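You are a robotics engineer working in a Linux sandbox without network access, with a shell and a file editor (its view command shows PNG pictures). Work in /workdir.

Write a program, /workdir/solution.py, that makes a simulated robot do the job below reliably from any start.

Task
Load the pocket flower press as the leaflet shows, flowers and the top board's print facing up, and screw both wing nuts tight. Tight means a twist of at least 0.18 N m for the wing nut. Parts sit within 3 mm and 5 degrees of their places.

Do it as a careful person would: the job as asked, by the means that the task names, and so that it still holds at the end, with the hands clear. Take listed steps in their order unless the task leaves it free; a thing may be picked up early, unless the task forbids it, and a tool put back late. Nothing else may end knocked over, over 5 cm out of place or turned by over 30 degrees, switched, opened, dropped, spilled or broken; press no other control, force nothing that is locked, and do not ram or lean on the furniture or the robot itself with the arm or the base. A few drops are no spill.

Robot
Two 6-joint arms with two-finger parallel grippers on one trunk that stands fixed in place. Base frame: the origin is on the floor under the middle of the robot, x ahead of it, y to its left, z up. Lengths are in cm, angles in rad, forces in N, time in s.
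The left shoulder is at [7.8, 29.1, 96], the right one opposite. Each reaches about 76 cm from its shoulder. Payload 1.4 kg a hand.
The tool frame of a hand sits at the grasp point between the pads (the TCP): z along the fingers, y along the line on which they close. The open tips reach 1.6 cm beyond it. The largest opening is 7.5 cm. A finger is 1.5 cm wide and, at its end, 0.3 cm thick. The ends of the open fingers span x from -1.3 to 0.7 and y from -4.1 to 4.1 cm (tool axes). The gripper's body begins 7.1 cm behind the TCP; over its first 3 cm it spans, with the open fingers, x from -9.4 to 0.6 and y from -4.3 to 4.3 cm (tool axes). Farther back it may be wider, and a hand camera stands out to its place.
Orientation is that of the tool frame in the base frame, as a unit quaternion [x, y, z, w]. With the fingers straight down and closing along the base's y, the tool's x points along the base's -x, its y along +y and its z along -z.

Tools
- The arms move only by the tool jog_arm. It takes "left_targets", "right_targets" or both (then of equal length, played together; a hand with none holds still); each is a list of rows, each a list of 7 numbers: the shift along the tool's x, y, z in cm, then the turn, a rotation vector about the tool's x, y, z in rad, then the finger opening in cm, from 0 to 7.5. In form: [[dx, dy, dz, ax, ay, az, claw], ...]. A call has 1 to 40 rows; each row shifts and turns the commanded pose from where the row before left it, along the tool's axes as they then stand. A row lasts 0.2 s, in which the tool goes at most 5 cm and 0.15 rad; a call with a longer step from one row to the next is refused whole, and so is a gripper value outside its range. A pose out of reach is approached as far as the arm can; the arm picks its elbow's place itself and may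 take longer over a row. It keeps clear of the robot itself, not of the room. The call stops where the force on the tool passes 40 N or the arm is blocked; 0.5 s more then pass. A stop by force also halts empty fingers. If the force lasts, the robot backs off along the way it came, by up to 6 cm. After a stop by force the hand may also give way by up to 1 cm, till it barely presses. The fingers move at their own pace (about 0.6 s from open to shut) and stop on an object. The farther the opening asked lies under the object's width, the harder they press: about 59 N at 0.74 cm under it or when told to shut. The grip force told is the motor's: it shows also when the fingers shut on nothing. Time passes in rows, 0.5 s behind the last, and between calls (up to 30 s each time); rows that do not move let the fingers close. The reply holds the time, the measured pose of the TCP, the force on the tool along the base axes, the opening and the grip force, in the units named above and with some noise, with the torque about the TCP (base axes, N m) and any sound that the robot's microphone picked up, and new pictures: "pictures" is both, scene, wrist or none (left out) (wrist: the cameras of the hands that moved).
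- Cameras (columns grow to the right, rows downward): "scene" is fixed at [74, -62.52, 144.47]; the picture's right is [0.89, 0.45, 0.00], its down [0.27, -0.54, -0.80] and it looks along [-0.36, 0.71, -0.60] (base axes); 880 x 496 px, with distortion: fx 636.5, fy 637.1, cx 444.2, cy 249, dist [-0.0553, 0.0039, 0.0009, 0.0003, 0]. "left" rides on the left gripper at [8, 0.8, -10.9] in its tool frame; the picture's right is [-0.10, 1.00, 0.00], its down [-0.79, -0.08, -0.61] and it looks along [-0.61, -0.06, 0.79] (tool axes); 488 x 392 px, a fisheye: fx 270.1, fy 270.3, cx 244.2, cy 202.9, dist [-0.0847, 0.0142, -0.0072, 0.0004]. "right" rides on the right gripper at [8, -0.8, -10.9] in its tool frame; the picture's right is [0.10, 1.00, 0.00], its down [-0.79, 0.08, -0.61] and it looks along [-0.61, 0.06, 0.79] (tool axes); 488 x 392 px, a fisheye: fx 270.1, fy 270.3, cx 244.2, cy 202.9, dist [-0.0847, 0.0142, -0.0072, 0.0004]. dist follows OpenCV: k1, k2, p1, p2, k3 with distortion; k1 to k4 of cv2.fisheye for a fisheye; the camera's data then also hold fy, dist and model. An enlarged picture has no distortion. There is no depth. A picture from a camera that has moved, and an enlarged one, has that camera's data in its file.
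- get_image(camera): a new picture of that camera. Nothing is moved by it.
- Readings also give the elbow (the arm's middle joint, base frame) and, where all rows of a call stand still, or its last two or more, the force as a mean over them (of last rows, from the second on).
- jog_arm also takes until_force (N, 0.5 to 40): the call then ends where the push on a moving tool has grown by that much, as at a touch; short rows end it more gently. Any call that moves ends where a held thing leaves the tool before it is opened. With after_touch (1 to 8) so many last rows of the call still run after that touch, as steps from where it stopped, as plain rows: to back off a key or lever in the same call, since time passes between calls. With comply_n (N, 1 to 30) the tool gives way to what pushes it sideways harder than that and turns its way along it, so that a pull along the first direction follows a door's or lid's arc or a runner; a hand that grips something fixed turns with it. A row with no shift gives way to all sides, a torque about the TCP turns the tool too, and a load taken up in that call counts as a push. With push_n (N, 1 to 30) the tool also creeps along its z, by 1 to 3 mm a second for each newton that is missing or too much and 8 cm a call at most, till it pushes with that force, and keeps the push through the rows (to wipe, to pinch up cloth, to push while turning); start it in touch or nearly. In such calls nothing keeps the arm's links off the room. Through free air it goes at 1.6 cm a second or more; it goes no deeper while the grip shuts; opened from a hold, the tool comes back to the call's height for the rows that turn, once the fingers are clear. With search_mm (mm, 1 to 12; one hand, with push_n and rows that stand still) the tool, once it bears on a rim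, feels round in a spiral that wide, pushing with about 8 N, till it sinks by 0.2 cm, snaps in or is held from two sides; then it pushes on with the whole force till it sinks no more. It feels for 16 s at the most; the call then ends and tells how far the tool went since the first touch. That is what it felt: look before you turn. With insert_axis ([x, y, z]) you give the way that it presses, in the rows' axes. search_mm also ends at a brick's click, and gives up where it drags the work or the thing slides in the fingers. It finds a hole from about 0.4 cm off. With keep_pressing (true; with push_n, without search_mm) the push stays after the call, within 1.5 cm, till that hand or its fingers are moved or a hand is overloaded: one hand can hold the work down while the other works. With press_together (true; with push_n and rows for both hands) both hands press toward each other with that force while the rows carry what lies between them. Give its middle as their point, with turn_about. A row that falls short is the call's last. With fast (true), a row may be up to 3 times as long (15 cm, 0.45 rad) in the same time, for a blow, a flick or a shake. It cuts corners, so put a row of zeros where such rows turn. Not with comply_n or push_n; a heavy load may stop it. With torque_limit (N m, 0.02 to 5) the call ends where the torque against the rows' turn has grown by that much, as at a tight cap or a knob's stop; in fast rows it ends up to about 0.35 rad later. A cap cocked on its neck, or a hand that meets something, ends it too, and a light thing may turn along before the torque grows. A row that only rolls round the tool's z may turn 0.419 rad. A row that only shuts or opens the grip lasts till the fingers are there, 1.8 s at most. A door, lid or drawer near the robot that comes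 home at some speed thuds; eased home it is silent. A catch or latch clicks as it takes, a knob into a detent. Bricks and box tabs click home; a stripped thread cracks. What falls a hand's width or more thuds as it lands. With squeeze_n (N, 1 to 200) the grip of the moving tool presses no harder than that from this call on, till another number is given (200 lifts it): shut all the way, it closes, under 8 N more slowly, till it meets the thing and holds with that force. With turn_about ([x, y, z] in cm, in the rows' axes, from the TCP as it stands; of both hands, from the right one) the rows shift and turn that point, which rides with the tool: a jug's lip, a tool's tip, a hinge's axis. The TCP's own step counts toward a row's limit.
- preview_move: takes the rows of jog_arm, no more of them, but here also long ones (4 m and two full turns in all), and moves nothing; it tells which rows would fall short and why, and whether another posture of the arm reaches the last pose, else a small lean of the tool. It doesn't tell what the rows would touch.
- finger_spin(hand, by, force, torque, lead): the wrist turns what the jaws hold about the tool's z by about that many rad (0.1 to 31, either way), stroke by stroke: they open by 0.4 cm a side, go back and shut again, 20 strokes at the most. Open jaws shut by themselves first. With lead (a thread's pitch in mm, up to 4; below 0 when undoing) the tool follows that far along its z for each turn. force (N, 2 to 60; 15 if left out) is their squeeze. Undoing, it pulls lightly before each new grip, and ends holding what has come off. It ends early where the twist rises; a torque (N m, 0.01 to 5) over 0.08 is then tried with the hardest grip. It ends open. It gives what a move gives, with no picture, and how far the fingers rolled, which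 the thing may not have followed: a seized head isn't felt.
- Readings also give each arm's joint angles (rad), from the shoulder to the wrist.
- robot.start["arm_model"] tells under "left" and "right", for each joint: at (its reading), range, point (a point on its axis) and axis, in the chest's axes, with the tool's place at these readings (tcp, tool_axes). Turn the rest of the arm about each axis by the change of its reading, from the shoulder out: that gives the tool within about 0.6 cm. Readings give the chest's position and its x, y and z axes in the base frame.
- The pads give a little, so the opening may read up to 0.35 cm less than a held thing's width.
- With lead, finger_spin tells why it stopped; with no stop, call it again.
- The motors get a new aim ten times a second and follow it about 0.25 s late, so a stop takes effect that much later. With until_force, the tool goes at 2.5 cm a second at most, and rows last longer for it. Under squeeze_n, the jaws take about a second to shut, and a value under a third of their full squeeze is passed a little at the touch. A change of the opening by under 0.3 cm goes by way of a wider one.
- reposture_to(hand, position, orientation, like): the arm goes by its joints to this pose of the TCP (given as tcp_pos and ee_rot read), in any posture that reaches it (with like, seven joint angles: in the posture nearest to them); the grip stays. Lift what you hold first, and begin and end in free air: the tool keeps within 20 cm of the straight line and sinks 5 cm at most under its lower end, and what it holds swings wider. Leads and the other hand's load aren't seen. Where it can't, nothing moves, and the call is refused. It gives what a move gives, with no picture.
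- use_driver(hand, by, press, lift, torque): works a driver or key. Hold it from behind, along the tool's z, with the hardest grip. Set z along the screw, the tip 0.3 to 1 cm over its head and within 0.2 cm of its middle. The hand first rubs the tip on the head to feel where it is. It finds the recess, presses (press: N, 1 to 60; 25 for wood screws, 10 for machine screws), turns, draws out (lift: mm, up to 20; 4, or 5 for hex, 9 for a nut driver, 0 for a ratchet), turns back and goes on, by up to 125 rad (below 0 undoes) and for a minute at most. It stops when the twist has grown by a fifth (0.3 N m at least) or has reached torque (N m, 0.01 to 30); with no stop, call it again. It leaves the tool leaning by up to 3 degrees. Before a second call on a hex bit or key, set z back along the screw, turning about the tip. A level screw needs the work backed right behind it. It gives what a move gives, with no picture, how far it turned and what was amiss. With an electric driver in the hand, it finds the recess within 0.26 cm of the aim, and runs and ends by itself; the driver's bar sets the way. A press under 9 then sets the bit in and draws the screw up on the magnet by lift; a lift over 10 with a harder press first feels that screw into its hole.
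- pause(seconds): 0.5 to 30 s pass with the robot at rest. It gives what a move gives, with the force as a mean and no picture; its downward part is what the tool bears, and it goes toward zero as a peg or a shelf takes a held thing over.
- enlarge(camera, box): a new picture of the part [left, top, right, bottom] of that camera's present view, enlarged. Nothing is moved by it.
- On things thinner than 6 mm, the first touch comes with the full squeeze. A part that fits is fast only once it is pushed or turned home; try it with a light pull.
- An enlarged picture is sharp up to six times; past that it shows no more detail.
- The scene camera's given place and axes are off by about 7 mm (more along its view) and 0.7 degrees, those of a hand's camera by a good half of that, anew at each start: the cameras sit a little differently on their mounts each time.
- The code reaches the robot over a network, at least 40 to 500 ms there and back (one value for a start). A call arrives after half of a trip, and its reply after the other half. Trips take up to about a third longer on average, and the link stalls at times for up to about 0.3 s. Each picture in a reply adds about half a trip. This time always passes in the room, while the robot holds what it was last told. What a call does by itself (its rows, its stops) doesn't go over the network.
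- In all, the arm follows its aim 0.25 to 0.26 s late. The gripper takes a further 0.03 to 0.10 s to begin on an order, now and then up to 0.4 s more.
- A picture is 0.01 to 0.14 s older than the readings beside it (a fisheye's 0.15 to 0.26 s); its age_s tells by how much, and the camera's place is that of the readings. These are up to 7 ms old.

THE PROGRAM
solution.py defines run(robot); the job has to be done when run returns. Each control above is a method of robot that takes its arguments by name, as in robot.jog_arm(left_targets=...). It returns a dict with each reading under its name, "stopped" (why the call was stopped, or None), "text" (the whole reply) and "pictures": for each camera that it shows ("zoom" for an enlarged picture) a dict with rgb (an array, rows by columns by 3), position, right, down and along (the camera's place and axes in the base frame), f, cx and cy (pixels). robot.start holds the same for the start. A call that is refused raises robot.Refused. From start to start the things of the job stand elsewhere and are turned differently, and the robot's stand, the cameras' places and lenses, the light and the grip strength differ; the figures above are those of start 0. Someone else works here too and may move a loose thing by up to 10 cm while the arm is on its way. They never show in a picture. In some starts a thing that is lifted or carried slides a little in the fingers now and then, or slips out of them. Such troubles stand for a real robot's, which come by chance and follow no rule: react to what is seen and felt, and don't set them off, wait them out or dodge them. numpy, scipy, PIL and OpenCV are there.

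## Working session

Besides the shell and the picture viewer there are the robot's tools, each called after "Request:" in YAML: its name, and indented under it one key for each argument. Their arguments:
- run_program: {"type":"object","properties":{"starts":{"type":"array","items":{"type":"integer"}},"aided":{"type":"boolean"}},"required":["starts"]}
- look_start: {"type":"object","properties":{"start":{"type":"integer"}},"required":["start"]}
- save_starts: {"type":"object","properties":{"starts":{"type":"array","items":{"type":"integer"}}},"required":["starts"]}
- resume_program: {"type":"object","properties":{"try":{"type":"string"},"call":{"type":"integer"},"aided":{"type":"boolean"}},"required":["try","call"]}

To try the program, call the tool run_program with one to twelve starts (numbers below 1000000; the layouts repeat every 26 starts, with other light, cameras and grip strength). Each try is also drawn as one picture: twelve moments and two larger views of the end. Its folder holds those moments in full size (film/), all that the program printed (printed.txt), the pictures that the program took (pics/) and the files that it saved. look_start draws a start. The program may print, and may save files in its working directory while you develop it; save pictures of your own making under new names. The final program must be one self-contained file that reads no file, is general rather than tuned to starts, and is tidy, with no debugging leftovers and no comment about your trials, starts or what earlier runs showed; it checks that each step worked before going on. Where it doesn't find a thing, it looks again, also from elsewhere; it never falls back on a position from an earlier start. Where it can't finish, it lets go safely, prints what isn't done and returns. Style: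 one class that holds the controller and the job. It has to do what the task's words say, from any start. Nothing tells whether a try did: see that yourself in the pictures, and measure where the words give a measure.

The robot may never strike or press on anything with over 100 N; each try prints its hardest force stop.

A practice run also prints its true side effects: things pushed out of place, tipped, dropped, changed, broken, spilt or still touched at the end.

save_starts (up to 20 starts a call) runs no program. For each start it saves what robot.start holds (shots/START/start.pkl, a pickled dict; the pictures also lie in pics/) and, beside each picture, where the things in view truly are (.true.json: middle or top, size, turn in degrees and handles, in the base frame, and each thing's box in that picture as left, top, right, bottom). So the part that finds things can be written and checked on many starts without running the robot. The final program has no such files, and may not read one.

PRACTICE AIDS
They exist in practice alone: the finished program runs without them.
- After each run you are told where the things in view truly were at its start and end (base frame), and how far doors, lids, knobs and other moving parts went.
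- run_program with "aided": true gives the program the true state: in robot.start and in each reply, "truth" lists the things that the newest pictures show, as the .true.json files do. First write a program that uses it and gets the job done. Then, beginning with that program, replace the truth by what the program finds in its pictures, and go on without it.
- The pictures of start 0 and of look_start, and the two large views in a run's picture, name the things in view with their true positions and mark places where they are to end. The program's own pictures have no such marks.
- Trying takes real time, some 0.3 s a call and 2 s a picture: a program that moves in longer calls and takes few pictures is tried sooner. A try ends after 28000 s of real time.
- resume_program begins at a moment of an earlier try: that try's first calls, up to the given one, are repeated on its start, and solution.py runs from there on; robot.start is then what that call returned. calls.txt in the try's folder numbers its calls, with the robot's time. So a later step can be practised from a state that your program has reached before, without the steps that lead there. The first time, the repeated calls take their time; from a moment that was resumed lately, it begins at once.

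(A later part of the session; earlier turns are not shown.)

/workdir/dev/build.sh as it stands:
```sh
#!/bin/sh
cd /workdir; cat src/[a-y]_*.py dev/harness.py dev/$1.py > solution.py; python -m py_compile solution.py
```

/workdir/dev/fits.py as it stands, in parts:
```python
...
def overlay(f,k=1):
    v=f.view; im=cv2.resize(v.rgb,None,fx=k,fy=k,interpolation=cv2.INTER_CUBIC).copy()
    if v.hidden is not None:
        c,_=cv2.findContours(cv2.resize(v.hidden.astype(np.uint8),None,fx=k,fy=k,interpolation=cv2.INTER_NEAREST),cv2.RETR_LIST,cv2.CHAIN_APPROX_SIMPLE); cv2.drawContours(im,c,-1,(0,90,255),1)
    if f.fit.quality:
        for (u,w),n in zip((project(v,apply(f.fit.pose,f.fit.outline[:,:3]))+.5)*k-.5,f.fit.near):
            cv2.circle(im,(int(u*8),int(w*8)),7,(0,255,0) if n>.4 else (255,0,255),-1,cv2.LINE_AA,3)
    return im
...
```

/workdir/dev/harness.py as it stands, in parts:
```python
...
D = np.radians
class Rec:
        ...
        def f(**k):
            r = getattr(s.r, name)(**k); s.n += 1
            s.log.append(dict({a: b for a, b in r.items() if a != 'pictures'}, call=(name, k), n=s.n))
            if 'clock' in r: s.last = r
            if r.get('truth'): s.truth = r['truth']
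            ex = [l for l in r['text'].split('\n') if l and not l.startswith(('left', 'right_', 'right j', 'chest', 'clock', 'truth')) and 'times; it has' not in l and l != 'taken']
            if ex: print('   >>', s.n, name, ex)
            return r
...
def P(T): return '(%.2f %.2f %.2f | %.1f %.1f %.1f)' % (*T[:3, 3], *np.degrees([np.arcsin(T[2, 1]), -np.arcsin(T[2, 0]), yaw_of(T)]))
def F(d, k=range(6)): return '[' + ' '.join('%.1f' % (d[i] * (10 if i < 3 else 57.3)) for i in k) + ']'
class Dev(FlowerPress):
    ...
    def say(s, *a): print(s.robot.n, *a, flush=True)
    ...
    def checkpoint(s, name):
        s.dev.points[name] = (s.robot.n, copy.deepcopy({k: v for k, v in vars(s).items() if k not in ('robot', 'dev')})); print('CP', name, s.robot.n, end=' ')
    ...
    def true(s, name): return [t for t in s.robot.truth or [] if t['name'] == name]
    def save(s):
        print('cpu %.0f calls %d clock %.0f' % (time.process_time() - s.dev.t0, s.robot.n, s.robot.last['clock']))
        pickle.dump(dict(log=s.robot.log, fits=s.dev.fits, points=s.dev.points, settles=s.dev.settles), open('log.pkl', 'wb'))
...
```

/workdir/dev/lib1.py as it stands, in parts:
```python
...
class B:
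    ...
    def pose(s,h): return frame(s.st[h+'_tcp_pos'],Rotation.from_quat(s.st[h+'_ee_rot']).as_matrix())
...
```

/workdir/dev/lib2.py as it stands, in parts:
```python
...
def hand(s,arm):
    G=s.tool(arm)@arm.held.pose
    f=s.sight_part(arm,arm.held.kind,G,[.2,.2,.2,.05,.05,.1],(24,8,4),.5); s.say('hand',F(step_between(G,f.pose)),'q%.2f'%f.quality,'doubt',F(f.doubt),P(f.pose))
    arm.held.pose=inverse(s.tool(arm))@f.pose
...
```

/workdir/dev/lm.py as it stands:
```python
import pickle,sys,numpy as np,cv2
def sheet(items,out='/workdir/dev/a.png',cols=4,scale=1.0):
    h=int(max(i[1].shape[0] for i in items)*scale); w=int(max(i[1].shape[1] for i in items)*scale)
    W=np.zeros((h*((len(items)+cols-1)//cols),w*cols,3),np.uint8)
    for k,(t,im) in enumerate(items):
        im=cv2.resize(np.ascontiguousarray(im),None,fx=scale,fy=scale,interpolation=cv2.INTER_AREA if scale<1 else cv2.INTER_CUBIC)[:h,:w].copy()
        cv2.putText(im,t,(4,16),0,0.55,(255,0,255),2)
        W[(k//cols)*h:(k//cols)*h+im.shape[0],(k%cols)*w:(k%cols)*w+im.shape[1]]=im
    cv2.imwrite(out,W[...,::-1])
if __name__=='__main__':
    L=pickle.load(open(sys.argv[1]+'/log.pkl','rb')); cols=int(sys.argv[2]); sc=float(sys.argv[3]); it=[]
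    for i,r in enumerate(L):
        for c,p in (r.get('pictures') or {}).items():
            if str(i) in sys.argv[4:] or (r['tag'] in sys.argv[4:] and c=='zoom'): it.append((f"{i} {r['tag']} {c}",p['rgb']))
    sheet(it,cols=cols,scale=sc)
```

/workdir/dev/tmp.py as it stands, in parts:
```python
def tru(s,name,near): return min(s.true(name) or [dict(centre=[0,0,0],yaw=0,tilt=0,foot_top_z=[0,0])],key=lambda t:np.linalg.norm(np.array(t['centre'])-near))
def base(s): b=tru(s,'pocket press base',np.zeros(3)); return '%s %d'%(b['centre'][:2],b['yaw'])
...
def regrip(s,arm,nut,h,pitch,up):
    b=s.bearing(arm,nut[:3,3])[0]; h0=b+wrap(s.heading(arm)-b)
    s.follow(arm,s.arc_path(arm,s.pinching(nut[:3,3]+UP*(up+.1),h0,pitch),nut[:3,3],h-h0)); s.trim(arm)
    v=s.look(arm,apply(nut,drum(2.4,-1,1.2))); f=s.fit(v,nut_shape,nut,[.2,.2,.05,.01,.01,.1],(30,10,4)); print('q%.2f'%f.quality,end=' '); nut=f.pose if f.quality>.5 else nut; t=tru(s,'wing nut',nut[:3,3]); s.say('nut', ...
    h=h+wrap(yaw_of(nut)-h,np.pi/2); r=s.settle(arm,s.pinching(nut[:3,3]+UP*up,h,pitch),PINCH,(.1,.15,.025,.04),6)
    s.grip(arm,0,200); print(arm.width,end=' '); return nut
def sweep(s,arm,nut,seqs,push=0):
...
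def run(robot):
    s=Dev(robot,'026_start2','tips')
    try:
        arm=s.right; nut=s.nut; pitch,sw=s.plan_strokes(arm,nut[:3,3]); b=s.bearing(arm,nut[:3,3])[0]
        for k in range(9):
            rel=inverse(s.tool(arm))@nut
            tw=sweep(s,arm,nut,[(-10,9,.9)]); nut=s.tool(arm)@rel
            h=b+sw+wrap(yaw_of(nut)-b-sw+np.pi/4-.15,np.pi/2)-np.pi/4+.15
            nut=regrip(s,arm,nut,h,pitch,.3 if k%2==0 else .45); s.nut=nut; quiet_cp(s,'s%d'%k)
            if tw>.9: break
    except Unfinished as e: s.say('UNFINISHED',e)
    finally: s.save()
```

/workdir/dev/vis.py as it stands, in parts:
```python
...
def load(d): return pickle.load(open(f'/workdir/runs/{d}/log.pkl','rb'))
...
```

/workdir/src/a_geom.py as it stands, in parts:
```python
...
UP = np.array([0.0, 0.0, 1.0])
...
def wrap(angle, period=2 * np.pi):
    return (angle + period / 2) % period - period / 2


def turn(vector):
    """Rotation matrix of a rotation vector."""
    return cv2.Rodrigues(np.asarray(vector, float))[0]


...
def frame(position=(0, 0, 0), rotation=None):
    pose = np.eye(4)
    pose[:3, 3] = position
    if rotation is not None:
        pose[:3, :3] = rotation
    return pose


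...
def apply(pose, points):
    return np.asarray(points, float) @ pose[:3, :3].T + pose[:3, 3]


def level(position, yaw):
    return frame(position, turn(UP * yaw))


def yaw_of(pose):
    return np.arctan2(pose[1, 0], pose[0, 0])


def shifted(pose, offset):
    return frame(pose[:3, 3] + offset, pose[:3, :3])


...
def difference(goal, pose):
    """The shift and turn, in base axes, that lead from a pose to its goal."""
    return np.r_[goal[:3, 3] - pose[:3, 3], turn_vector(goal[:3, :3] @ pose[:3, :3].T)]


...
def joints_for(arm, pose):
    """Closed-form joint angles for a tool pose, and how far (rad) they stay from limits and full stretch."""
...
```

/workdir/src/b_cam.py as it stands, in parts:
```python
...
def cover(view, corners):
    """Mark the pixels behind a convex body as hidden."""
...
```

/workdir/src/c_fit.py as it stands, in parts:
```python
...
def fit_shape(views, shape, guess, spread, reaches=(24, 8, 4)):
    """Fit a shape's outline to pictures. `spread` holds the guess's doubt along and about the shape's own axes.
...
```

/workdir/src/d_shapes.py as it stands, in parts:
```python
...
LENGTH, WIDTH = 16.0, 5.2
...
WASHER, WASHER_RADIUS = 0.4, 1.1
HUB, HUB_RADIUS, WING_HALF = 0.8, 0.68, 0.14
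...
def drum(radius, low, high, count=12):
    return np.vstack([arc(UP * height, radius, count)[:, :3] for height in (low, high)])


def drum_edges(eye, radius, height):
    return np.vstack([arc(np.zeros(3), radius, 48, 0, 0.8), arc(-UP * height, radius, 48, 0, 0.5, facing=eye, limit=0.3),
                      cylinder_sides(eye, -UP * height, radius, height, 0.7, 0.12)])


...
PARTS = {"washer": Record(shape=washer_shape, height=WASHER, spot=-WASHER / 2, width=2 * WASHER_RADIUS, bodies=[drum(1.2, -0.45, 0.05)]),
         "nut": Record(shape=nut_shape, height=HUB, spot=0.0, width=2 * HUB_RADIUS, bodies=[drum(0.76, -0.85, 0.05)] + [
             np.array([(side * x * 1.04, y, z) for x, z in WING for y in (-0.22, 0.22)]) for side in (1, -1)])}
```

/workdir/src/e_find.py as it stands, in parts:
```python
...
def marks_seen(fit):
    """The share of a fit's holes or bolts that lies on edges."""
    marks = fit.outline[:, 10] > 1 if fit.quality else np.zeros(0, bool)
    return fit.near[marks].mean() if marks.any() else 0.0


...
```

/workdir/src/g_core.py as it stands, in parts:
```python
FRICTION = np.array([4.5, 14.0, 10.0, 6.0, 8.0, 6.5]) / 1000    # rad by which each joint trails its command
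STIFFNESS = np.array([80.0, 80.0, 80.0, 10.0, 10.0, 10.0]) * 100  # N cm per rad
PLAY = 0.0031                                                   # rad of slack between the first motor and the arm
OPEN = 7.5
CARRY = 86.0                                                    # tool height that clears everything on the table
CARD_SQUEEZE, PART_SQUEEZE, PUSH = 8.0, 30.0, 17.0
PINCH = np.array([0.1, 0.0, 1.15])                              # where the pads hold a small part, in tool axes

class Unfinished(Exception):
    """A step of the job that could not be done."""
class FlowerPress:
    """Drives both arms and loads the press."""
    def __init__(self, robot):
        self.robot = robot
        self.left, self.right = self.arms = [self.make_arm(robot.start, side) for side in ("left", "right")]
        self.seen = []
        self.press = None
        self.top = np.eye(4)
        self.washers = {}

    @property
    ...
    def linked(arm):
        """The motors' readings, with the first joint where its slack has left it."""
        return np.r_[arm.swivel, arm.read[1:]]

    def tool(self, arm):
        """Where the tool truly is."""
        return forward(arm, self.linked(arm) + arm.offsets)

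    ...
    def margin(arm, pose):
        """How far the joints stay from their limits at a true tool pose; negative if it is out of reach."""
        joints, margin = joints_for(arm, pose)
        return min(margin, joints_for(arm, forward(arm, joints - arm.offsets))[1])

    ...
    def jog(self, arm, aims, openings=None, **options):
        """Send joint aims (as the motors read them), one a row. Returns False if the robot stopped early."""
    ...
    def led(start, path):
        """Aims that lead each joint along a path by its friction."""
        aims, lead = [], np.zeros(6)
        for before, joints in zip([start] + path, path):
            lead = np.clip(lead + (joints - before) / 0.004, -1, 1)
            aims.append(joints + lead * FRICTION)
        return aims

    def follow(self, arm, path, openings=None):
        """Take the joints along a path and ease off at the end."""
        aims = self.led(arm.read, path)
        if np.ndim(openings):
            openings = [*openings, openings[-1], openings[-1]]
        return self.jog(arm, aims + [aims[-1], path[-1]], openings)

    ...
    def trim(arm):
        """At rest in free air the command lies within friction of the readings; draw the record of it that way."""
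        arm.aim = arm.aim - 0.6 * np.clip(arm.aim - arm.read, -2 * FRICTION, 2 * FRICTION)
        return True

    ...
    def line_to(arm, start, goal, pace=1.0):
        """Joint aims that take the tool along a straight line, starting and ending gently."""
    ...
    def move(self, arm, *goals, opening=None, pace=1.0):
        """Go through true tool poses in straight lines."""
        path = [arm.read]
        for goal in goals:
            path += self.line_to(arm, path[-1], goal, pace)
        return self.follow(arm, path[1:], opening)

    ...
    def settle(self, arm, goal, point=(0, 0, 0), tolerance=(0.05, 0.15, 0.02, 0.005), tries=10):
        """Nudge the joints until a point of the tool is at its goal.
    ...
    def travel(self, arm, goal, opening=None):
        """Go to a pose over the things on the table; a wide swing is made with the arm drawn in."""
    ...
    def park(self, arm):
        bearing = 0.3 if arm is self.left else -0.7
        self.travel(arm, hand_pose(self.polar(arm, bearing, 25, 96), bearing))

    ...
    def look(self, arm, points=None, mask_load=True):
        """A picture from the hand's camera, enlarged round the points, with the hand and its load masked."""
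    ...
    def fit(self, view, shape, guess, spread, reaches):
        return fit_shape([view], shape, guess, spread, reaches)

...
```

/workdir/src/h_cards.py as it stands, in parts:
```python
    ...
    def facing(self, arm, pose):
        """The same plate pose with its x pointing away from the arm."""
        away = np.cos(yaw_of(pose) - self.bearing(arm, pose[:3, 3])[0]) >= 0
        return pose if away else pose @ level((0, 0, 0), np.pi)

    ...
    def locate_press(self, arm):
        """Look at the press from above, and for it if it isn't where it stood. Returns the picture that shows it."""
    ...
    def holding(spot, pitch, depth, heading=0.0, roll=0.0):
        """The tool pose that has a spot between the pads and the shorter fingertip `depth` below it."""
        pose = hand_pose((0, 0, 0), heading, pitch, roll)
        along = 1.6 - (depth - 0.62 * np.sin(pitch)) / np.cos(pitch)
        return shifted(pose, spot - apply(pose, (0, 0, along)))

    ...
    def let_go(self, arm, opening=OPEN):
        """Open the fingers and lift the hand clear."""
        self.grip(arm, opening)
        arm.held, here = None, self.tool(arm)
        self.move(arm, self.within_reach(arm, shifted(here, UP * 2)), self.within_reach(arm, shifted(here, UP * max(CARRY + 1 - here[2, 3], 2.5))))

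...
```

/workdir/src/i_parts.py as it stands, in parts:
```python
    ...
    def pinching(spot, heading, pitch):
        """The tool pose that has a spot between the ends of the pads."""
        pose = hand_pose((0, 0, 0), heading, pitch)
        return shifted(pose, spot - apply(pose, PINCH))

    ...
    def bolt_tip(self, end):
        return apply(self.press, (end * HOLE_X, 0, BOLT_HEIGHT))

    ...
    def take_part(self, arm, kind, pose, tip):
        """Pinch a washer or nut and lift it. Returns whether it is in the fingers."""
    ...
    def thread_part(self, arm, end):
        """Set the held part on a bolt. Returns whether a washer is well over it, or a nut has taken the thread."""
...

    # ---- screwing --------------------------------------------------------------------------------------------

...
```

```bash
cd /workdir/dev; cat > t42.py <<'E'
from fits import *
L=load('028_start2'); f=[f for f in L['fits'] if f.n==484][0]
v=f.view; v.image=v.rgb.astype(np.float32)+12; v.hidden=v.hidden.astype(np.float32)
it=[('orig q%.2f'%f.fit.quality,overlay(f))]
print(f.guess[:3,3],v.pose[:3,3],v.focal)
for g,sp,re in [(f.guess,[.4,.4,.3,.02,.02,.1],(60,12,4)),(level((46.6,1.05,81.72),yaw_of(f.guess)),[.2,.2,.1,.01,.01,.1],(30,10,4)),(level((46.6,1.05,81.72),yaw_of(f.guess)),[.4,.4,.4,.03,.03,.1],(50,10,4))]:
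    r=fit_shape([v],nut_shape,g,sp,re); print(r.quality,r.pose[:3,3],np.degrees(yaw_of(r.pose)))
    it.append(('q%.2f'%r.quality,overlay(Record(view=v,fit=r))))
sheet(it,cols=2)
E
python t42.py
```

```text
[46.9   0.79 81.73] [48.69 -9.67 91.43] [1286.87 1286.87]
0.7856276979634861 [46.39  1.05 81.7 ] -80.65800998392766
0.7800169138631557 [46.39  1.05 81.7 ] -80.64437772427375
0.7810916398389975 [46.39  1.05 81.7 ] -80.67279139795374
```

View /workdir/dev/a.png

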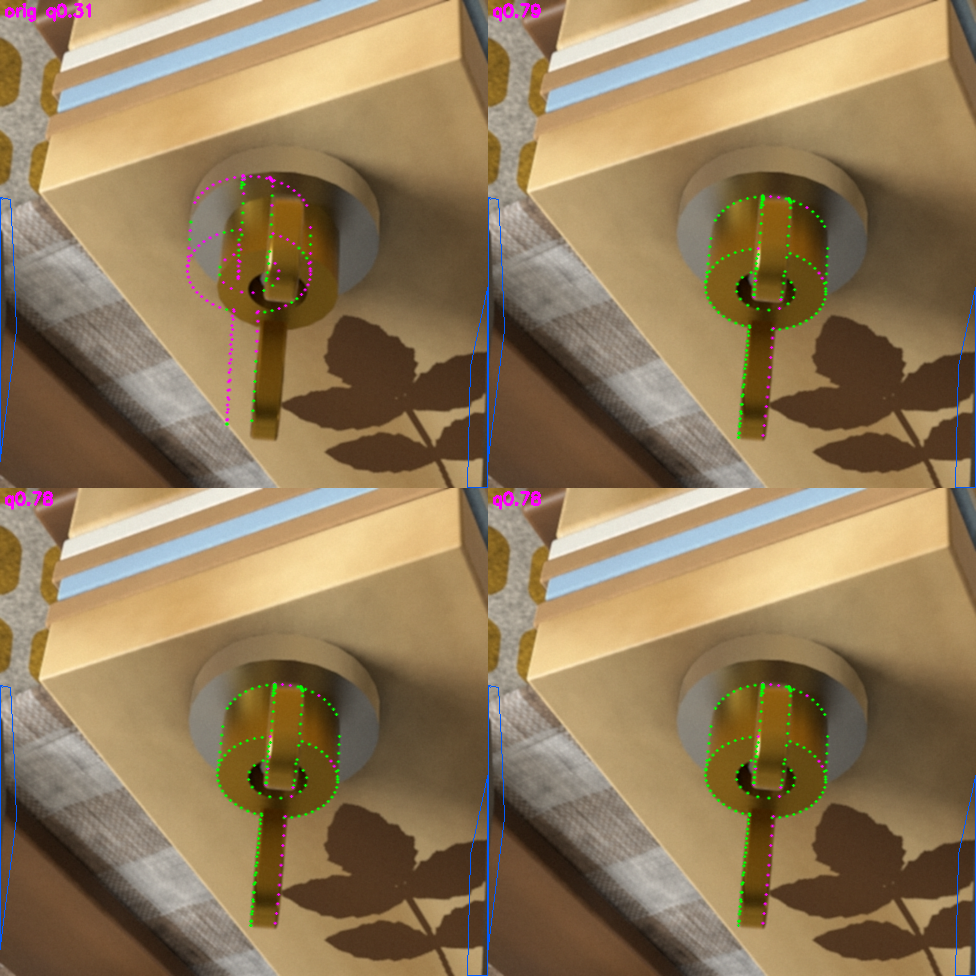

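```bash
cd /workdir; python - <<'E'
s=open('dev/e13.py').read()
s=s.replace("[.2,.2,.05,.01,.01,.1],(30,10,4))","[.4,.4,.25,.015,.015,.12],(70,12,4))").replace("nut=f.pose if f.quality>.5 else nut;","nut=f.pose; assert f.quality>.5;")
s=s.replace("tw=sweep(s,arm,nut,[(-10,9,.9)]); nut=s.tool(arm)@rel","tw=sweep(s,arm,nut,[(-15,6,.8)]); nut=level(nut[:3,3],yaw_of(s.tool(arm)@rel))").replace("if tw>.9","if tw>.8")
s=s.replace("s.say('nut',P(nut),t['yaw'],t['foot_top_z'],base(s),'top',tru(s,'top board',nut[:3,3])['foot_top_z'])","s.say(nut[:3,3],t['yaw'],t['foot_top_z'][0],base(s))")
open('dev/e13.py','w').write(s)
E
cat dev/lib3.py dev/e13.py > dev/tmp.py; dev/build.sh tmp
```

```text
(no output)
```

Request:
resume_program:
  try: "026_start2"
  call: 471
  aided: true

```text
start 2: the program ran to its end; ended at 926 s after 35 calls; force stops 0; side effects: pp daisy is still touched; pp vent1 is still touched; pp top is still touched; pp nut0 is still touched; picture: runs/029_start2/film.png
truly, at the start (base frame, cm): pocket press base middle [43.1, 6.4, 78.9], turned -46.0 degrees; fern blotter middle [60.9, -2.6, 77.8], turned -42.0 degrees; vent card middle [49.5, 12.4, 77.8], turned -48.0 degrees; daisy blotter middle [35.5, 31.0, 77.8], turned -34.0 degrees; vent card middle [32.2, 2.6, 77.8], turned -46.0 degrees; top board middle [43.9, 37.9, 78.1], turned -49.0 degrees; thick washer middle [51.3, -12.6, 78.0], turned -58.0 degrees; thick washer middle [54.3, -17.3, 78.0], turned -58.0 degrees; wing nut middle [55.1, -10.2, 77.7], turned -58.0 degrees; wing nut middle [58.1, -15.0, 77.7], turned -58.0 degrees; paper cup middle [30.9, 49.4, 80.5], turned 135.0 degrees; drying rest middle [35.5, 31.0, 76.8], turned -34.0 degrees; petal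 card middle [44.2, 51.2, 76.1], turned 133.0 degrees; drying rest middle [43.9, 37.9, 76.8], turned -49.0 degrees; waxed sheet middle [26.9, 24.0, 76.0], turned 135.0 degrees; ruled pad middle [3.3, 56.9, 76.2], turned 138.0 degrees
truly, at the end (base frame, cm): pocket press base middle [42.3, 6.0, 78.9], turned -52.0 degrees; fern blotter middle [42.3, 6.0, 78.4], turned -52.0 degrees; vent card middle [42.4, 6.0, 78.8], turned -52.0 degrees; daisy blotter middle [42.2, 5.9, 79.2], turned -52.0 degrees; vent card middle [42.3, 6.0, 79.6], turned -52.0 degrees; top board middle [42.3, 5.9, 80.3], turned -52.0 degrees; thick washer middle [46.3, 0.8, 80.9], turned -44.0 degrees; thick washer middle [38.3, 11.1, 81.0], turned -29.0 degrees; wing nut middle [46.4, 0.7, 82.1], turned -155.0 degrees; wing nut middle [57.9, -14.9, 77.7], turned -57.0 degrees; drying rest middle [32.2, 2.6, 76.8], turned -46.0 degrees; drying rest middle [49.5, 12.4, 76.8], turned -48.0 degrees; drying rest middle [60.9, -2.6, 76.8], turned -42.0 degrees; peg board middle [54.6, -13.8, 77.0], turned -57.0 degrees; waxed sheet middle [26.9, 24.0, 76.0], turned 135.0 degrees; drying rest middle [35.5, 31.0, 76.8], turned -34.0 degrees
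-15:0.7/0.10 | -30:0.9/0.07 | -45:0.7/0.12 | -60:0.8/0.16 | -75:0.8/0.11 | -90:1.2/0.15
q0.75 481 [46.39  1.18 81.7 ] -80.0 81.1 [42.5, 6.1] -51
1.22 -15:0.6/0.14 | -30:0.3/0.11 | -45:0.5/0.10 | -60:1.0/0.10 | -75:0.7/0.15 | -90:1.1/0.18
q0.83 494 [46.28  1.06 81.65] -154.0 81.1 [42.5, 6.1] -52
3.23 -15:4.8/0.86
q0.79 503 [46.09  0.89 81.64] -155.0 81.1 [42.3, 6.0] -52
3.23 cpu 1 calls 506 clock 926
```

```bash
cd /workdir; ls runs | tail -3
```

```text
027_start2
028_start2
029_start2
```

```bash
cd /workdir; python - <<'E'
s=open('src/i_parts.py').read()
s=s[:s.index("    # ---- screwing")].rstrip()+"\n"
open('src/i_parts.py','w').write(s)
E
cat > src/j_screw.py <<'E'

    # ---- screwing --------------------------------------------------------------------------------------------

    def arc_path(self, arm, start, axis, angle, step):
        """Joint angles that turn a tool pose about the upright through a point."""
        shares = np.linspace(0, 1, int(abs(angle) / step) + 3)[1:]
        return [joints_for(arm, level(axis, angle * share) @ frame(-axis) @ start)[0] - arm.offsets for share in shares]

    def own_end(self, arm):
        """The end of the press that this arm works at while the other one holds."""
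        near_left = min((-1, 1), key=lambda end: self.bearing(self.left, self.bolt_tip(end))[1])
        return near_left if arm is self.left else -near_left

    def plan_swing(self, arm, end):
        """The pitch for work at a nut, and the headings between which the hand may swing clear of the other hand."""
        spot = self.bolt_tip(end) + UP * 0.7
        bearing, inward = self.bearing(arm, spot)[0], yaw_of(self.press) + (end > 0) * np.pi
        headings, best = bearing + np.radians(np.arange(-75, 76, 5)), None
        for pitch in np.radians(range(21 if arm is self.right else 30, 46, 3)):
            free = [heading for heading in headings
                    if abs(wrap(heading - inward)) < 2.25 and self.margin(arm, self.pinching(spot, heading, pitch)) > 0.25]
            merit = min(free[-1] - free[0], 1.9) - 0.5 * pitch if free else -np.inf
            if free and (best is None or merit > best.merit):
                best = Record(merit=merit, pitch=pitch, low=free[0], high=free[-1])
        if best is None:
            raise Unfinished("a bolt lies out of reach")
        return best

    def sight_nut(self, arm, guess):
        """The pose of the nut that sits on a bolt about at `guess`, however it is turned, and its gap to the washer."""
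        view = self.look(arm, apply(guess, drum(3.0, -1.4, 1.2)))
        spread = [0.4, 0.4, 0.3, 0.015, 0.015, 0.2]
        fit = self.fit(view, nut_shape, guess, spread, (60, 12, 4))
        if fit.quality < 0.65:
            fits = [self.fit(view, nut_shape, guess @ level((0, 0, 0), yaw), spread, (80, 16, 4)) for yaw in np.arange(8) * np.pi / 8]
            fit = max(fits + [fit], key=lambda fit: fit.quality)
        if fit.quality < 0.55:
            return None, None
        nut = level(fit.pose[:3, 3], yaw_of(fit.pose))
        for body in PARTS["nut"].bodies:
            cover(view, apply(nut, body))
        washer = self.fit(view, lambda eye: drum_edges(eye, WASHER_RADIUS, WASHER), shifted(nut, -UP * (HUB + 0.15)),
                          [0.03, 0.03, 0.3, 0.005, 0.005, 0.01], (40, 10, 4))
        return nut, (nut[2, 3] - HUB - washer.pose[2, 3] if washer.quality > 0.5 else None)

    def reach_nut(self, arm, end, swing):
        """Bring the open hand over the nut at one end. Returns the nut's pose, or None if none shows there."""
        nut = level(self.bolt_tip(end) + UP * 0.45, self.wings.get(end, 0.0))
        for share in (0.5, 0.8, 0.2):
            self.travel(arm, self.pinching(nut[:3, 3] + UP * 3.6, swing.low + share * (swing.high - swing.low), swing.pitch), NUT_OPEN)
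            seen = self.sight_nut(arm, nut)[0]
            if seen is not None:
                return seen
        return None

    def ring_nut(self, arm, nut, heading, pitch):
        """Swing the open fingers round the nut to a heading and look at it again. Returns its pose and gap."""
        def around(heading, lift=0.0):
            return self.pinching(nut[:3, 3] + UP * (NUT_GRIP[self.by_tips(nut, heading)] + lift), heading, pitch)

        present = heading + wrap(self.heading(arm) - heading)
        above = max(apply(self.tool(arm), PINCH)[2] - nut[2, 3], 0.5)
        start = self.pinching(nut[:3, 3] + UP * above, present, pitch)
        path = self.arc_path(arm, start, nut[:3, 3], heading - present, 0.12)
        self.follow(arm, path + self.line_to(arm, path[-1], around(heading, 0.1), 0.6), NUT_OPEN)
        self.trim(arm)
        for _ in range(3):
            nut, gap = self.sight_nut(arm, nut)
            if nut is None:
                break
            heading += wrap(yaw_of(nut) - heading, np.pi / 2)
            far = np.abs(difference(around(heading), self.tool(arm)) / [0.8, 0.8, 0.8, 0.1, 0.1, 0.3]).max() > 1
            self.settle(arm, around(heading), PINCH, (0.12, 0.12, 0.025, 0.05), 5)
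            if not far:
                break
        return nut, gap

    @staticmethod
    def by_tips(nut, heading):
        """Whether fingers at this heading close on the tips of the wings rather than on the hub."""
        return bool(abs(wrap(heading - yaw_of(nut), np.pi)) > np.pi / 4)

    def holds_nut(self, arm, nut):
        width = 3.25 if self.by_tips(nut, self.heading(arm)) else 1.25
        return abs(arm.width - width) < 0.2

    def hold_press(self, arm):
        """Keep the press from turning: the left hand takes the top board by its sides, the right hand its tight nut."""
        end = self.own_end(arm)
        for _ in range(3):
            self.locate_press(arm)
            if arm is self.left:
                press = self.facing(arm, self.press)
                grip = press @ self.holding(np.array([-5.6, 0, self.stack - 0.3]), 0.62, 0.45)
                self.travel(arm, shifted(grip, UP * 5), OPEN)
                self.move(arm, grip, pace=0.5)
                self.settle(arm, grip, tolerance=(0.12, 0.12, 0.02, 0.015), tries=5)
                self.grip(arm, 0.0, HOLD_SQUEEZE)
                if abs(arm.width - WIDTH) < 0.3:
                    return
            else:
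                swing = self.plan_swing(arm, end)
                nut = self.reach_nut(arm, end, swing)
                if nut is not None:
                    heading = swing.low + (yaw_of(nut) - swing.low) % (np.pi / 2)
                    nut = self.ring_nut(arm, nut, heading, max(swing.pitch, 0.55))[0]
                if nut is not None:
                    self.grip(arm, 0.0, HOLD_SQUEEZE)
                    if self.holds_nut(arm, nut):
                        return
            self.let_go(arm)
        raise Unfinished("the press could not be held")

    def turn_gripped(self, arm, nut, angle):
        """Turn the gripped nut clockwise by up to `angle`. Returns the twist it bore, if that was enough to be tight."""
        start, axis, slack = self.tool(arm), nut[:3, 3], arm.read - self.linked(arm)
        first = self.heading(arm)
        path = [joints + slack for joints in self.arc_path(arm, start, axis, -angle, 0.05)]
        aims = self.led(arm.read, path)
        if self.jog(arm, aims + aims[-1:], torque_limit=0.22) and arm.twist < 0.25:
            return None
        twists, turned = [], wrap(first - self.heading(arm))
        while len(twists) < 30 and self.holds_nut(arm, level(axis, yaw_of(nut) - turned)) | (arm.width > 1.0):
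            turned += 0.025 if max(twists[-1:], default=0) < 0.2 else 0.008
            joints = self.arc_path(arm, start, axis, -turned, np.inf)[-1] + slack
            if turned > angle + 0.3 or not self.jog(arm, self.led(path[0], [joints]) * 4):
                break
            twists.append(arm.twist)
            if len(twists) > 1 and np.mean(twists[-2:]) > TIGHT:
                return np.mean(twists[-2:])
        return None

    def screw(self, arm):
        """Run the nut at this arm's end down by quarter turns until it is tight on its washer."""
        end = self.own_end(arm)
        swing = self.plan_swing(arm, end)
        nut = None
        for _ in range(45):
            nut = self.reach_nut(arm, end, swing) if nut is None else nut
            if nut is None:
                break
            heading = swing.high + 0.1 - (swing.high + 0.1 - yaw_of(nut)) % (np.pi / 2)
            nut, gap = self.ring_nut(arm, nut, heading, swing.pitch)
            if nut is None:
                self.let_go(arm, NUT_OPEN)
                continue
            self.grip(arm, 0.0, 200)
            first, twist = self.heading(arm), None
            if self.holds_nut(arm, nut):
                twist = self.turn_gripped(arm, nut, np.clip(wrap(first - swing.low), 0.6, np.pi / 2))
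            self.jog(arm, [arm.read] * 3)
            self.grip(arm, NUT_OPEN)
            nut = level(nut[:3, 3], yaw_of(nut) + wrap(self.heading(arm) - first))
            self.wings[end] = yaw_of(nut)
            self.stroke_note = (gap, twist, wrap(self.heading(arm) - first))
            if twist and (gap is None or gap < 0.15):
                self.let_go(arm, NUT_OPEN)
                return True
        self.let_go(arm, NUT_OPEN)
        return False

    def tighten(self, arm):
        """Screw the nut at this arm's end tight while the other hand holds the press."""
        holder = self.right if arm is self.left else self.left
        self.park(arm)
        self.hold_press(holder)
        tight = self.screw(arm)
        self.park(arm)
        self.let_go(holder, OPEN if holder is self.left else NUT_OPEN)
        self.park(holder)
        return tight
E
python - <<'E'
s=open('/workdir/src/g_core.py').read()
s=s.replace("CARD_SQUEEZE, PART_SQUEEZE, PUSH = 8.0, 30.0, 17.0\n","CARD_SQUEEZE, PART_SQUEEZE, HOLD_SQUEEZE = 8.0, 30.0, 20.0\nNUT_OPEN = 5.5\nNUT_GRIP = {False: 0.25, True: 0.5}                             # pinch height over the hub's top: on the hub, on the wings\nTIGHT = 0.45                                                    # N m as read, of which about 0.07 is the wrist's friction\n")
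s=s.replace("STIFFNESS = np.array([80.0, 80.0, 80.0, 10.0, 10.0, 10.0]) * 100  # N cm per rad\n","")
s=s.replace("        self.washers = {}\n","        self.washers = set()\n        self.wings = {}\n")
open('/workdir/src/g_core.py','w').write(s)
E
cat > dev/lib3.py <<'E'
def tru(s,name,near): return min(s.true(name) or [dict(centre=[0,0,0],yaw=0,tilt=0,foot_top_z=[0,0])],key=lambda t:np.linalg.norm(np.array(t['centre'])-near))
def base(s): b=tru(s,'pocket press base',np.zeros(3)); return '%s %d'%(b['centre'][:2],b['yaw'])
_sp=FlowerPress.see_part_at_bolt
def sp(s,arm,end,tip):
    r=_sp(s,arm,end,tip); m=apply(s.tool(arm)@arm.held.pose,(0,0,-PARTS[arm.held.kind].height)); h=turn(UP*s.heading(arm))
    s.say('  see',r is not None and 'gap '+F((m-r)@h,range(3)),'q',*['%.2f'%f.fit.quality for f in s.dev.fits[-2:]]); return r
Dev.see_part_at_bolt=sp
def quiet_cp(s,name): s.dev.points[name]=(s.robot.n,copy.deepcopy({k: v for k, v in vars(s).items() if k not in ('robot', 'dev')}))
_tg=FlowerPress.turn_gripped
def tg(s,arm,nut,angle):
    h=s.heading(arm); n=s.robot.n; r=_tg(s,arm,nut,angle)
    print('%s%d/%d%s g%s T%.2f%s'%('T' if arm.width>2.5 else 'H',np.degrees(wrap(h-s.heading(arm))),np.degrees(angle),'' if s.robot.n==n+1 else '+%d'%(s.robot.n-n-1),s.dev.gap,arm.twist,' TIGHT' if r else ''),end='; '); return r
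Dev.turn_gripped=tg
_sn=FlowerPress.sight_nut
def sn(s,arm,guess):
    k=len(s.dev.fits); r=_sn(s,arm,guess); s.dev.gap='?' if r[1] is None else '%d'%(r[1]*100)
    if r[0] is None or len(s.dev.fits)-k>2: print('[%d nut %s q%.2f]'%(s.robot.n,r[0] is not None,max(f.fit.quality for f in s.dev.fits[k:k+9])),end=' ')
    return r
Dev.sight_nut=sn
E
cat > dev/e14.py <<'E'
def run(robot):
    s=Dev(robot,'022_start2','on'); s.washers={1,-1}; s.wings={}
    try:
        arm=s.right; s.wings[1]=yaw_of(s.tool(arm)@arm.held.pose); s.let_go(arm,NUT_OPEN)
        for a in s.arms: w=s.plan_swing(a,s.own_end(a)); print(a.side,s.own_end(a),np.degrees([w.pitch,w.low,w.high]))
        s.say('A',s.tighten(arm),base(s)); s.checkpoint('A')
        s.locate_press(arm)
        s.say('take',s.take_part(arm,'nut',level((57.9,-14.9,77.4),D(-58)),s.bolt_tip(-1)),arm.width)
        r=s.thread_part(arm,-1); s.say('thread',r); s.wings[-1]=yaw_of(s.tool(arm)@arm.held.pose); s.let_go(arm,NUT_OPEN); s.checkpoint('onB')
        s.say('B',s.tighten(s.left),base(s)); s.checkpoint('B')
        s.say('A',s.tighten(arm),base(s))
    except Unfinished as e: s.say('UNFINISHED',e)
    finally: s.save()
E
cat dev/lib3.py dev/e14.py > dev/tmp.py; dev/build.sh tmp
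```

```text
(no output)
```

Request:
resume_program:
  try: "022_start2"
  call: 290
  aided: true

```text
start 2: the program ran to its end; ended at 1195 s after 277 calls; force stops 0; side effects: none; picture: runs/030_start2/film.png
truly, at the start (base frame, cm): pocket press base middle [43.1, 6.4, 78.9], turned -46.0 degrees; fern blotter middle [60.9, -2.6, 77.8], turned -42.0 degrees; vent card middle [49.5, 12.4, 77.8], turned -48.0 degrees; daisy blotter middle [35.5, 31.0, 77.8], turned -34.0 degrees; vent card middle [32.2, 2.6, 77.8], turned -46.0 degrees; top board middle [43.9, 37.9, 78.1], turned -49.0 degrees; thick washer middle [51.3, -12.6, 78.0], turned -58.0 degrees; thick washer middle [54.3, -17.3, 78.0], turned -58.0 degrees; wing nut middle [55.1, -10.2, 77.7], turned -58.0 degrees; wing nut middle [58.1, -15.0, 77.7], turned -58.0 degrees; paper cup middle [30.9, 49.4, 80.5], turned 135.0 degrees; drying rest middle [35.5, 31.0, 76.8], turned -34.0 degrees; petal card middle [44.2, 51.2, 76.1], turned 133.0 degrees; drying rest middle [43.9, 37.9, 76.8], turned -49.0 degrees; waxed sheet middle [26.9, 24.0, 76.0], turned 135.0 degrees; ruled pad middle [3.3, 56.9, 76.2], turned 138.0 degrees
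truly, at the end (base frame, cm): pocket press base middle [41.7, 5.2, 78.9], turned -51.0 degrees; fern blotter middle [41.7, 5.2, 78.4], turned -51.0 degrees; vent card middle [41.8, 5.2, 78.8], turned -51.0 degrees; daisy blotter middle [41.7, 5.1, 79.2], turned -51.0 degrees; vent card middle [41.7, 5.1, 79.6], turned -51.0 degrees; top board middle [41.7, 5.2, 80.3], turned -50.0 degrees; thick washer middle [45.9, 0.1, 81.0], turned -40.0 degrees; thick washer middle [38.3, 11.4, 81.0], turned -12.0 degrees; wing nut middle [45.9, 0.0, 82.1], turned 90.0 degrees; wing nut middle [58.0, -14.9, 77.7], turned -58.0 degrees; drying rest middle [32.2, 2.6, 76.8], turned -46.0 degrees; drying rest middle [49.5, 12.4, 76.8], turned -48.0 degrees; paper cup middle [30.9, 49.4, 80.5], turned 135.0 degrees; drying rest middle [35.5, 31.0, 76.8], turned -34.0 degrees; drying rest middle [43.9, 37.9, 76.8], turned -49.0 degrees; waxed sheet middle [26.9, 24.0, 76.0], turned 135.0 degrees
left -1 [  30.  -105.5   44.5]
right 1 [ 27.     7.34 112.34]
295   locate (42.72 6.27 78.20 | 0.0 -0.0 -46.5) (42.40 5.86 78.20 | 0.0 -0.0 -47.2)
T33/34 g44 T0.14; H86/86 g38 T0.09; T89/90 g34 T0.08; H89/90 g32 T0.07; T89/90 g29 T0.11; H89/90 g27 T0.09; T89/90 g24 T0.09; H89/90 g21 T0.07; T89/90 g19 T0.08; H89/90 g16 T0.11; T89/90 g13 T0.09; H90/90 g12 T0.07; T89/90 g9 T0.08; H89/90 g6 T0.07; T89/90 g3 T0.09; H89/90 g3 T0.10; T89/90 g0 T0.10; H89/90 g-2 T0.05; T89/90 g-5 T0.04; H89/90 g-6 T0.10; T89/90 g-7 T0.08; H89/90 g-6 T0.13; T89/90 g-6 T0.11;    >> 518 jog_arm ['stopped in row 11 (right hand): the torque grew by the amount asked; the commanded pose is now the measured one']
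H41/90+23 g-7 T0.53 TIGHT; 549 A True [41.7, 5.2] -51
CP A 549 567 UNFINISHED the press was lost from sight
cpu 16 calls 567 clock 1194
```

```bash
cd /workdir/dev; python - <<'E'
from vis import *
L=load('030_start2')
print([(f.n,round(f.fit.quality,2),round(marks_seen(f.fit),2),round(f.fit.shown,2)) for f in L['fits'] if f.n>549][:24])
E
python fits.py 030_start2 2 1 551 554 557 560
```

```text
[(551, np.float64(0.36), np.float64(0.42), 0.98), (552, np.float64(0.43), np.float64(0.4), 1.0), (552, np.float64(0.31), np.float64(0.21), 1.0), (552, np.float64(0.3), np.float64(0.27), 0.9), (552, np.float64(0.36), np.float64(0.05), 0.63), (552, np.float64(0.37), np.float64(0.19), 0.73), (552, np.float64(0.39), np.float64(0.16), 0.23), (552, np.float64(0.28), np.float64(0.12), 0.64), (552, np.float64(0.4), np.float64(0.53), 1.0), (554, np.float64(0.33), np.float64(0.29), 0.98), (555, np.float64(0.4), np.float64(0.22), 1.0), (555, np.float64(0.31), np.float64(0.13), 0.75), (555, np.float64(0.42), np.float64(0.17), 0.54), (555, np.float64(0.3), np.float64(0.12), 0.34), (555, np.float64(0.29), np.float64(0.36), 1.0), (555, np.float64(0.39), np.float64(0.46), 1.0), (555, np.float64(0.39), np.float64(0.39), 1.0), (555, np.float64(0.39), np.float64(0.29), 0.41), (557, np.float64(0.32), np.float64(0.66), 0.99), (558, np.float64(0.39), np.float64(0.41), 0.99), (558, np.float64(0.37), np.float64(0.14), 1.0), (558, np.float64(0.42), np.float64(0.3), 1.0), (558, np.float64(0.23), np.float64(0.24), 0.88), (558, np.float64(0.32), np.float64(0.39), 0.73)]
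```

View /workdir/dev/a.png

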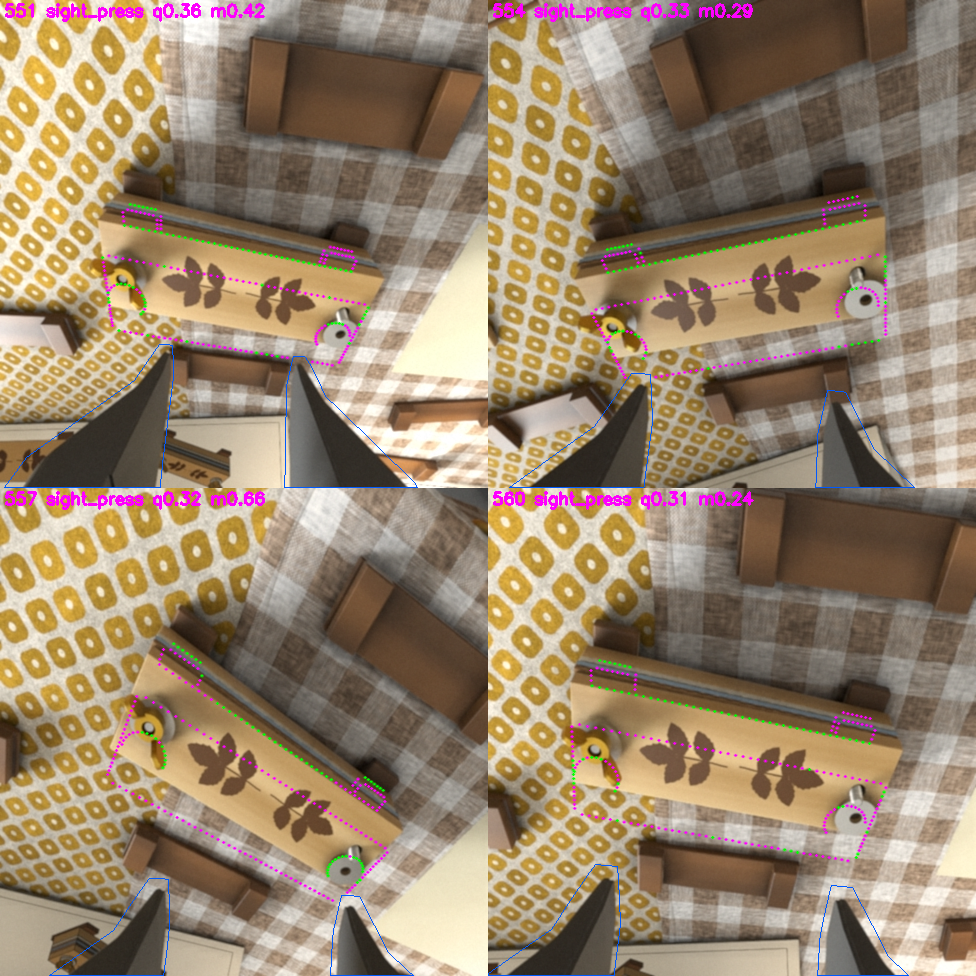

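```bash
cd /workdir/dev; python - <<'E'
from vis import *
for run in ('022_start2','030_start2'):
  L=load(run); last=None
  for r in L['log']:
    T=r.get('truth') or []
    w=[(t['centre'],t['foot_top_z'],t['tilt']) for t in T if t['name']=='thick washer' and t['centre'][1]>6]; b=[(t['centre'],t['yaw']) for t in T if t['name']=='pocket press base']
    if w and b:
        y=np.radians(b[0][1]); d=(np.array(w[0][0][:2])-b[0][0][:2])@np.array([[np.cos(y),-np.sin(y)],[np.sin(y),np.cos(y)]])
        key=(np.round(d*2),b[0][1]//3)
        if last is None or np.abs(d-last).max()>.25: print(run,r['n'],d,w[0][1:],b[0]); last=d
E
```

```text
022_start2 256 [-6.28 -0.6 ] ([83.1, 83.6], 1) ([42.8, 6.6, 78.9], -46.0)
022_start2 258 [-6.37  0.31] ([82.2, 82.6], 1) ([42.8, 6.6, 78.9], -46.0)
022_start2 264 [-6.65  0.17] ([82.2, 82.6], 1) ([42.8, 6.6, 78.9], -46.0)
022_start2 306 [-6.58 -0.13] ([80.8, 81.2], 0) ([42.6, 6.2, 78.9], -48.0)
030_start2 291 [-6.81  0.61] ([80.5, 82.8], 44) ([42.4, 5.9, 78.9], -47.0)
030_start2 314 [-6.92  0.98] ([80.6, 82.4], 31) ([42.4, 5.9, 78.9], -48.0)
030_start2 336 [-7.08  1.26] ([80.8, 81.2], 0) ([42.4, 5.8, 78.9], -48.0)
```

```bash
cd /workdir/dev; python - <<'E'
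from vis import *
for run,lo,hi in (('022_start2',262,310),('030_start2',290,340)):
  L=load(run); last=None
  for r in L['log']:
    if not lo<=r['n']<=hi: continue
    T=r.get('truth') or []
    w=[(t['centre'],t['foot_top_z'],t['tilt']) for t in T if t['name']=='thick washer' and t['centre'][1]>6]
    if w and w!=last: print(run,r['n'],r['call'][0],w,r.get('clock')); last=w
E
head -c 600 ../runs/030_start2/calls.txt; grep -n "^29[0-5] " ../runs/030_start2/calls.txt | cut -c1-200; ls ../runs/030_start2/film
```

```text
022_start2 262 jog_arm [([38.4, 11.4, 82.4], [82.2, 82.6], 0)] 452.1
022_start2 263 jog_arm [([38.3, 11.4, 82.4], [82.2, 82.6], 0)] 453.4
022_start2 264 jog_arm [([38.3, 11.5, 82.4], [82.2, 82.6], 1)] 454.8
022_start2 265 jog_arm [([38.4, 11.4, 82.4], [82.2, 82.6], 1)] 456.1
022_start2 266 jog_arm [([38.4, 11.4, 81.5], [81.3, 81.7], 1)] 461.2
022_start2 268 jog_arm [([38.3, 11.4, 81.0], [80.8, 81.2], 0)] 463.5
022_start2 287 jog_arm [([38.3, 11.3, 81.0], [80.8, 81.2], 0)] 498.6
022_start2 288 jog_arm [([38.1, 11.1, 81.0], [80.8, 81.3], 1)] 500.3
022_start2 291 jog_arm [([38.0, 11.0, 81.0], [80.8, 81.2], 0)] 503.9
022_start2 292 jog_arm [([38.0, 11.1, 81.0], [80.8, 81.2], 0)] 507.7
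022_start2 297 jog_arm [([38.1, 10.9, 81.0], [80.8, 81.2], 0)] 517.5
022_start2 304 jog_arm [([38.1, 11.0, 81.0], [80.8, 81.2], 0)] 532.4
030_start2 291 jog_arm [([38.2, 11.3, 81.6], [80.5, 82.8], 44)] 504.6
030_start2 299 jog_arm [([38.2, 11.3, 81.6], [80.5, 82.7], 43)] 528.6
030_start2 300 jog_arm [([38.2, 11.3, 81.6], [80.5, 82.7], 41)] 535.4
030_start2 305 jog_arm [([38.2, 11.4, 81.6], [80.5, 82.7], 41)] 541.9
030_start2 306 jog_arm [([38.3, 11.4, 81.6], [80.5, 82.6], 39)] 545.4
030_start2 309 jog_arm [([38.3, 11.4, 81.6], [80.5, 82.6], 38)] 553.0
030_start2 313 jog_arm [([38.3, 11.5, 81.5], [80.5, 82.6], 37)] 557.7
030_start2 314 jog_arm [([38.5, 11.7, 81.5], [80.6, 82.4], 31)] 565.9
030_start2 324 jog_arm [([38.6, 11.7, 81.5], [80.6, 82.4], 31)] 581.6
030_start2 325 jog_arm [([38.6, 11.8, 81.5], [80.6, 82.3], 29)] 591.6
030_start2 327 jog_arm [([38.6, 11.8, 81.4], [80.6, 82.3], 28)] 594.4
030_start2 330 jog_arm [([38.6, 11.8, 81.4], [80.6, 82.3], 27)] 600.6
030_start2 336 jog_arm [([38.6, 11.9, 81.0], [80.8, 81.2], 0)] 618.1
1 3.0 s jog_arm
2 7.6 s jog_arm
3 7.8 s get_image
4 13.4 s jog_arm
5 13.6 s enlarge
6 14.0 s enlarge
7 18.5 s jog_arm
8 18.7 s enlarge
9 23.4 s jog_arm
10 23.6 s enlarge
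11 27.7 s jog_arm
12 28.0 s enlarge
13 31.6 s jog_arm
14 31.9 s enlarge
15 35.5 s jog_arm
16 35.8 s enlarge
17 38.8 s jog_arm
18 39.1 s enlarge
19 43.0 s jog_arm
20 43.2 s enlarge
21 54.0 s jog_arm
22 54.2 s enlarge
23 56.8 s jog_arm
24 58.1 s jog_arm
25 59.7 s jog_arm
26 62.7 s jog_arm
27 65.3 s jog_arm
28 65.6 s enlarge
29 71.2 s jog_arm
30 71.4 s enlarge
31 73.3 s jog_arm
32 74.6 s jog_arm
33 76.1 s jog_arm
34 77.4 s jog_ar290:290 502.9 s jog_arm
291:291 504.6 s jog_arm
292:292 506.6 s jog_arm
293:293 513.0 s jog_arm
294:294 517.6 s jog_arm
295:295 517.8 s enlarge
00_0s.png
01_39s.png
02_94s.png
03_135s.png
04_193s.png
05_268s.png
06_415s.png
07_573s.png
08_712s.png
09_840s.png
10_1048s.png
11_1195s.png
```

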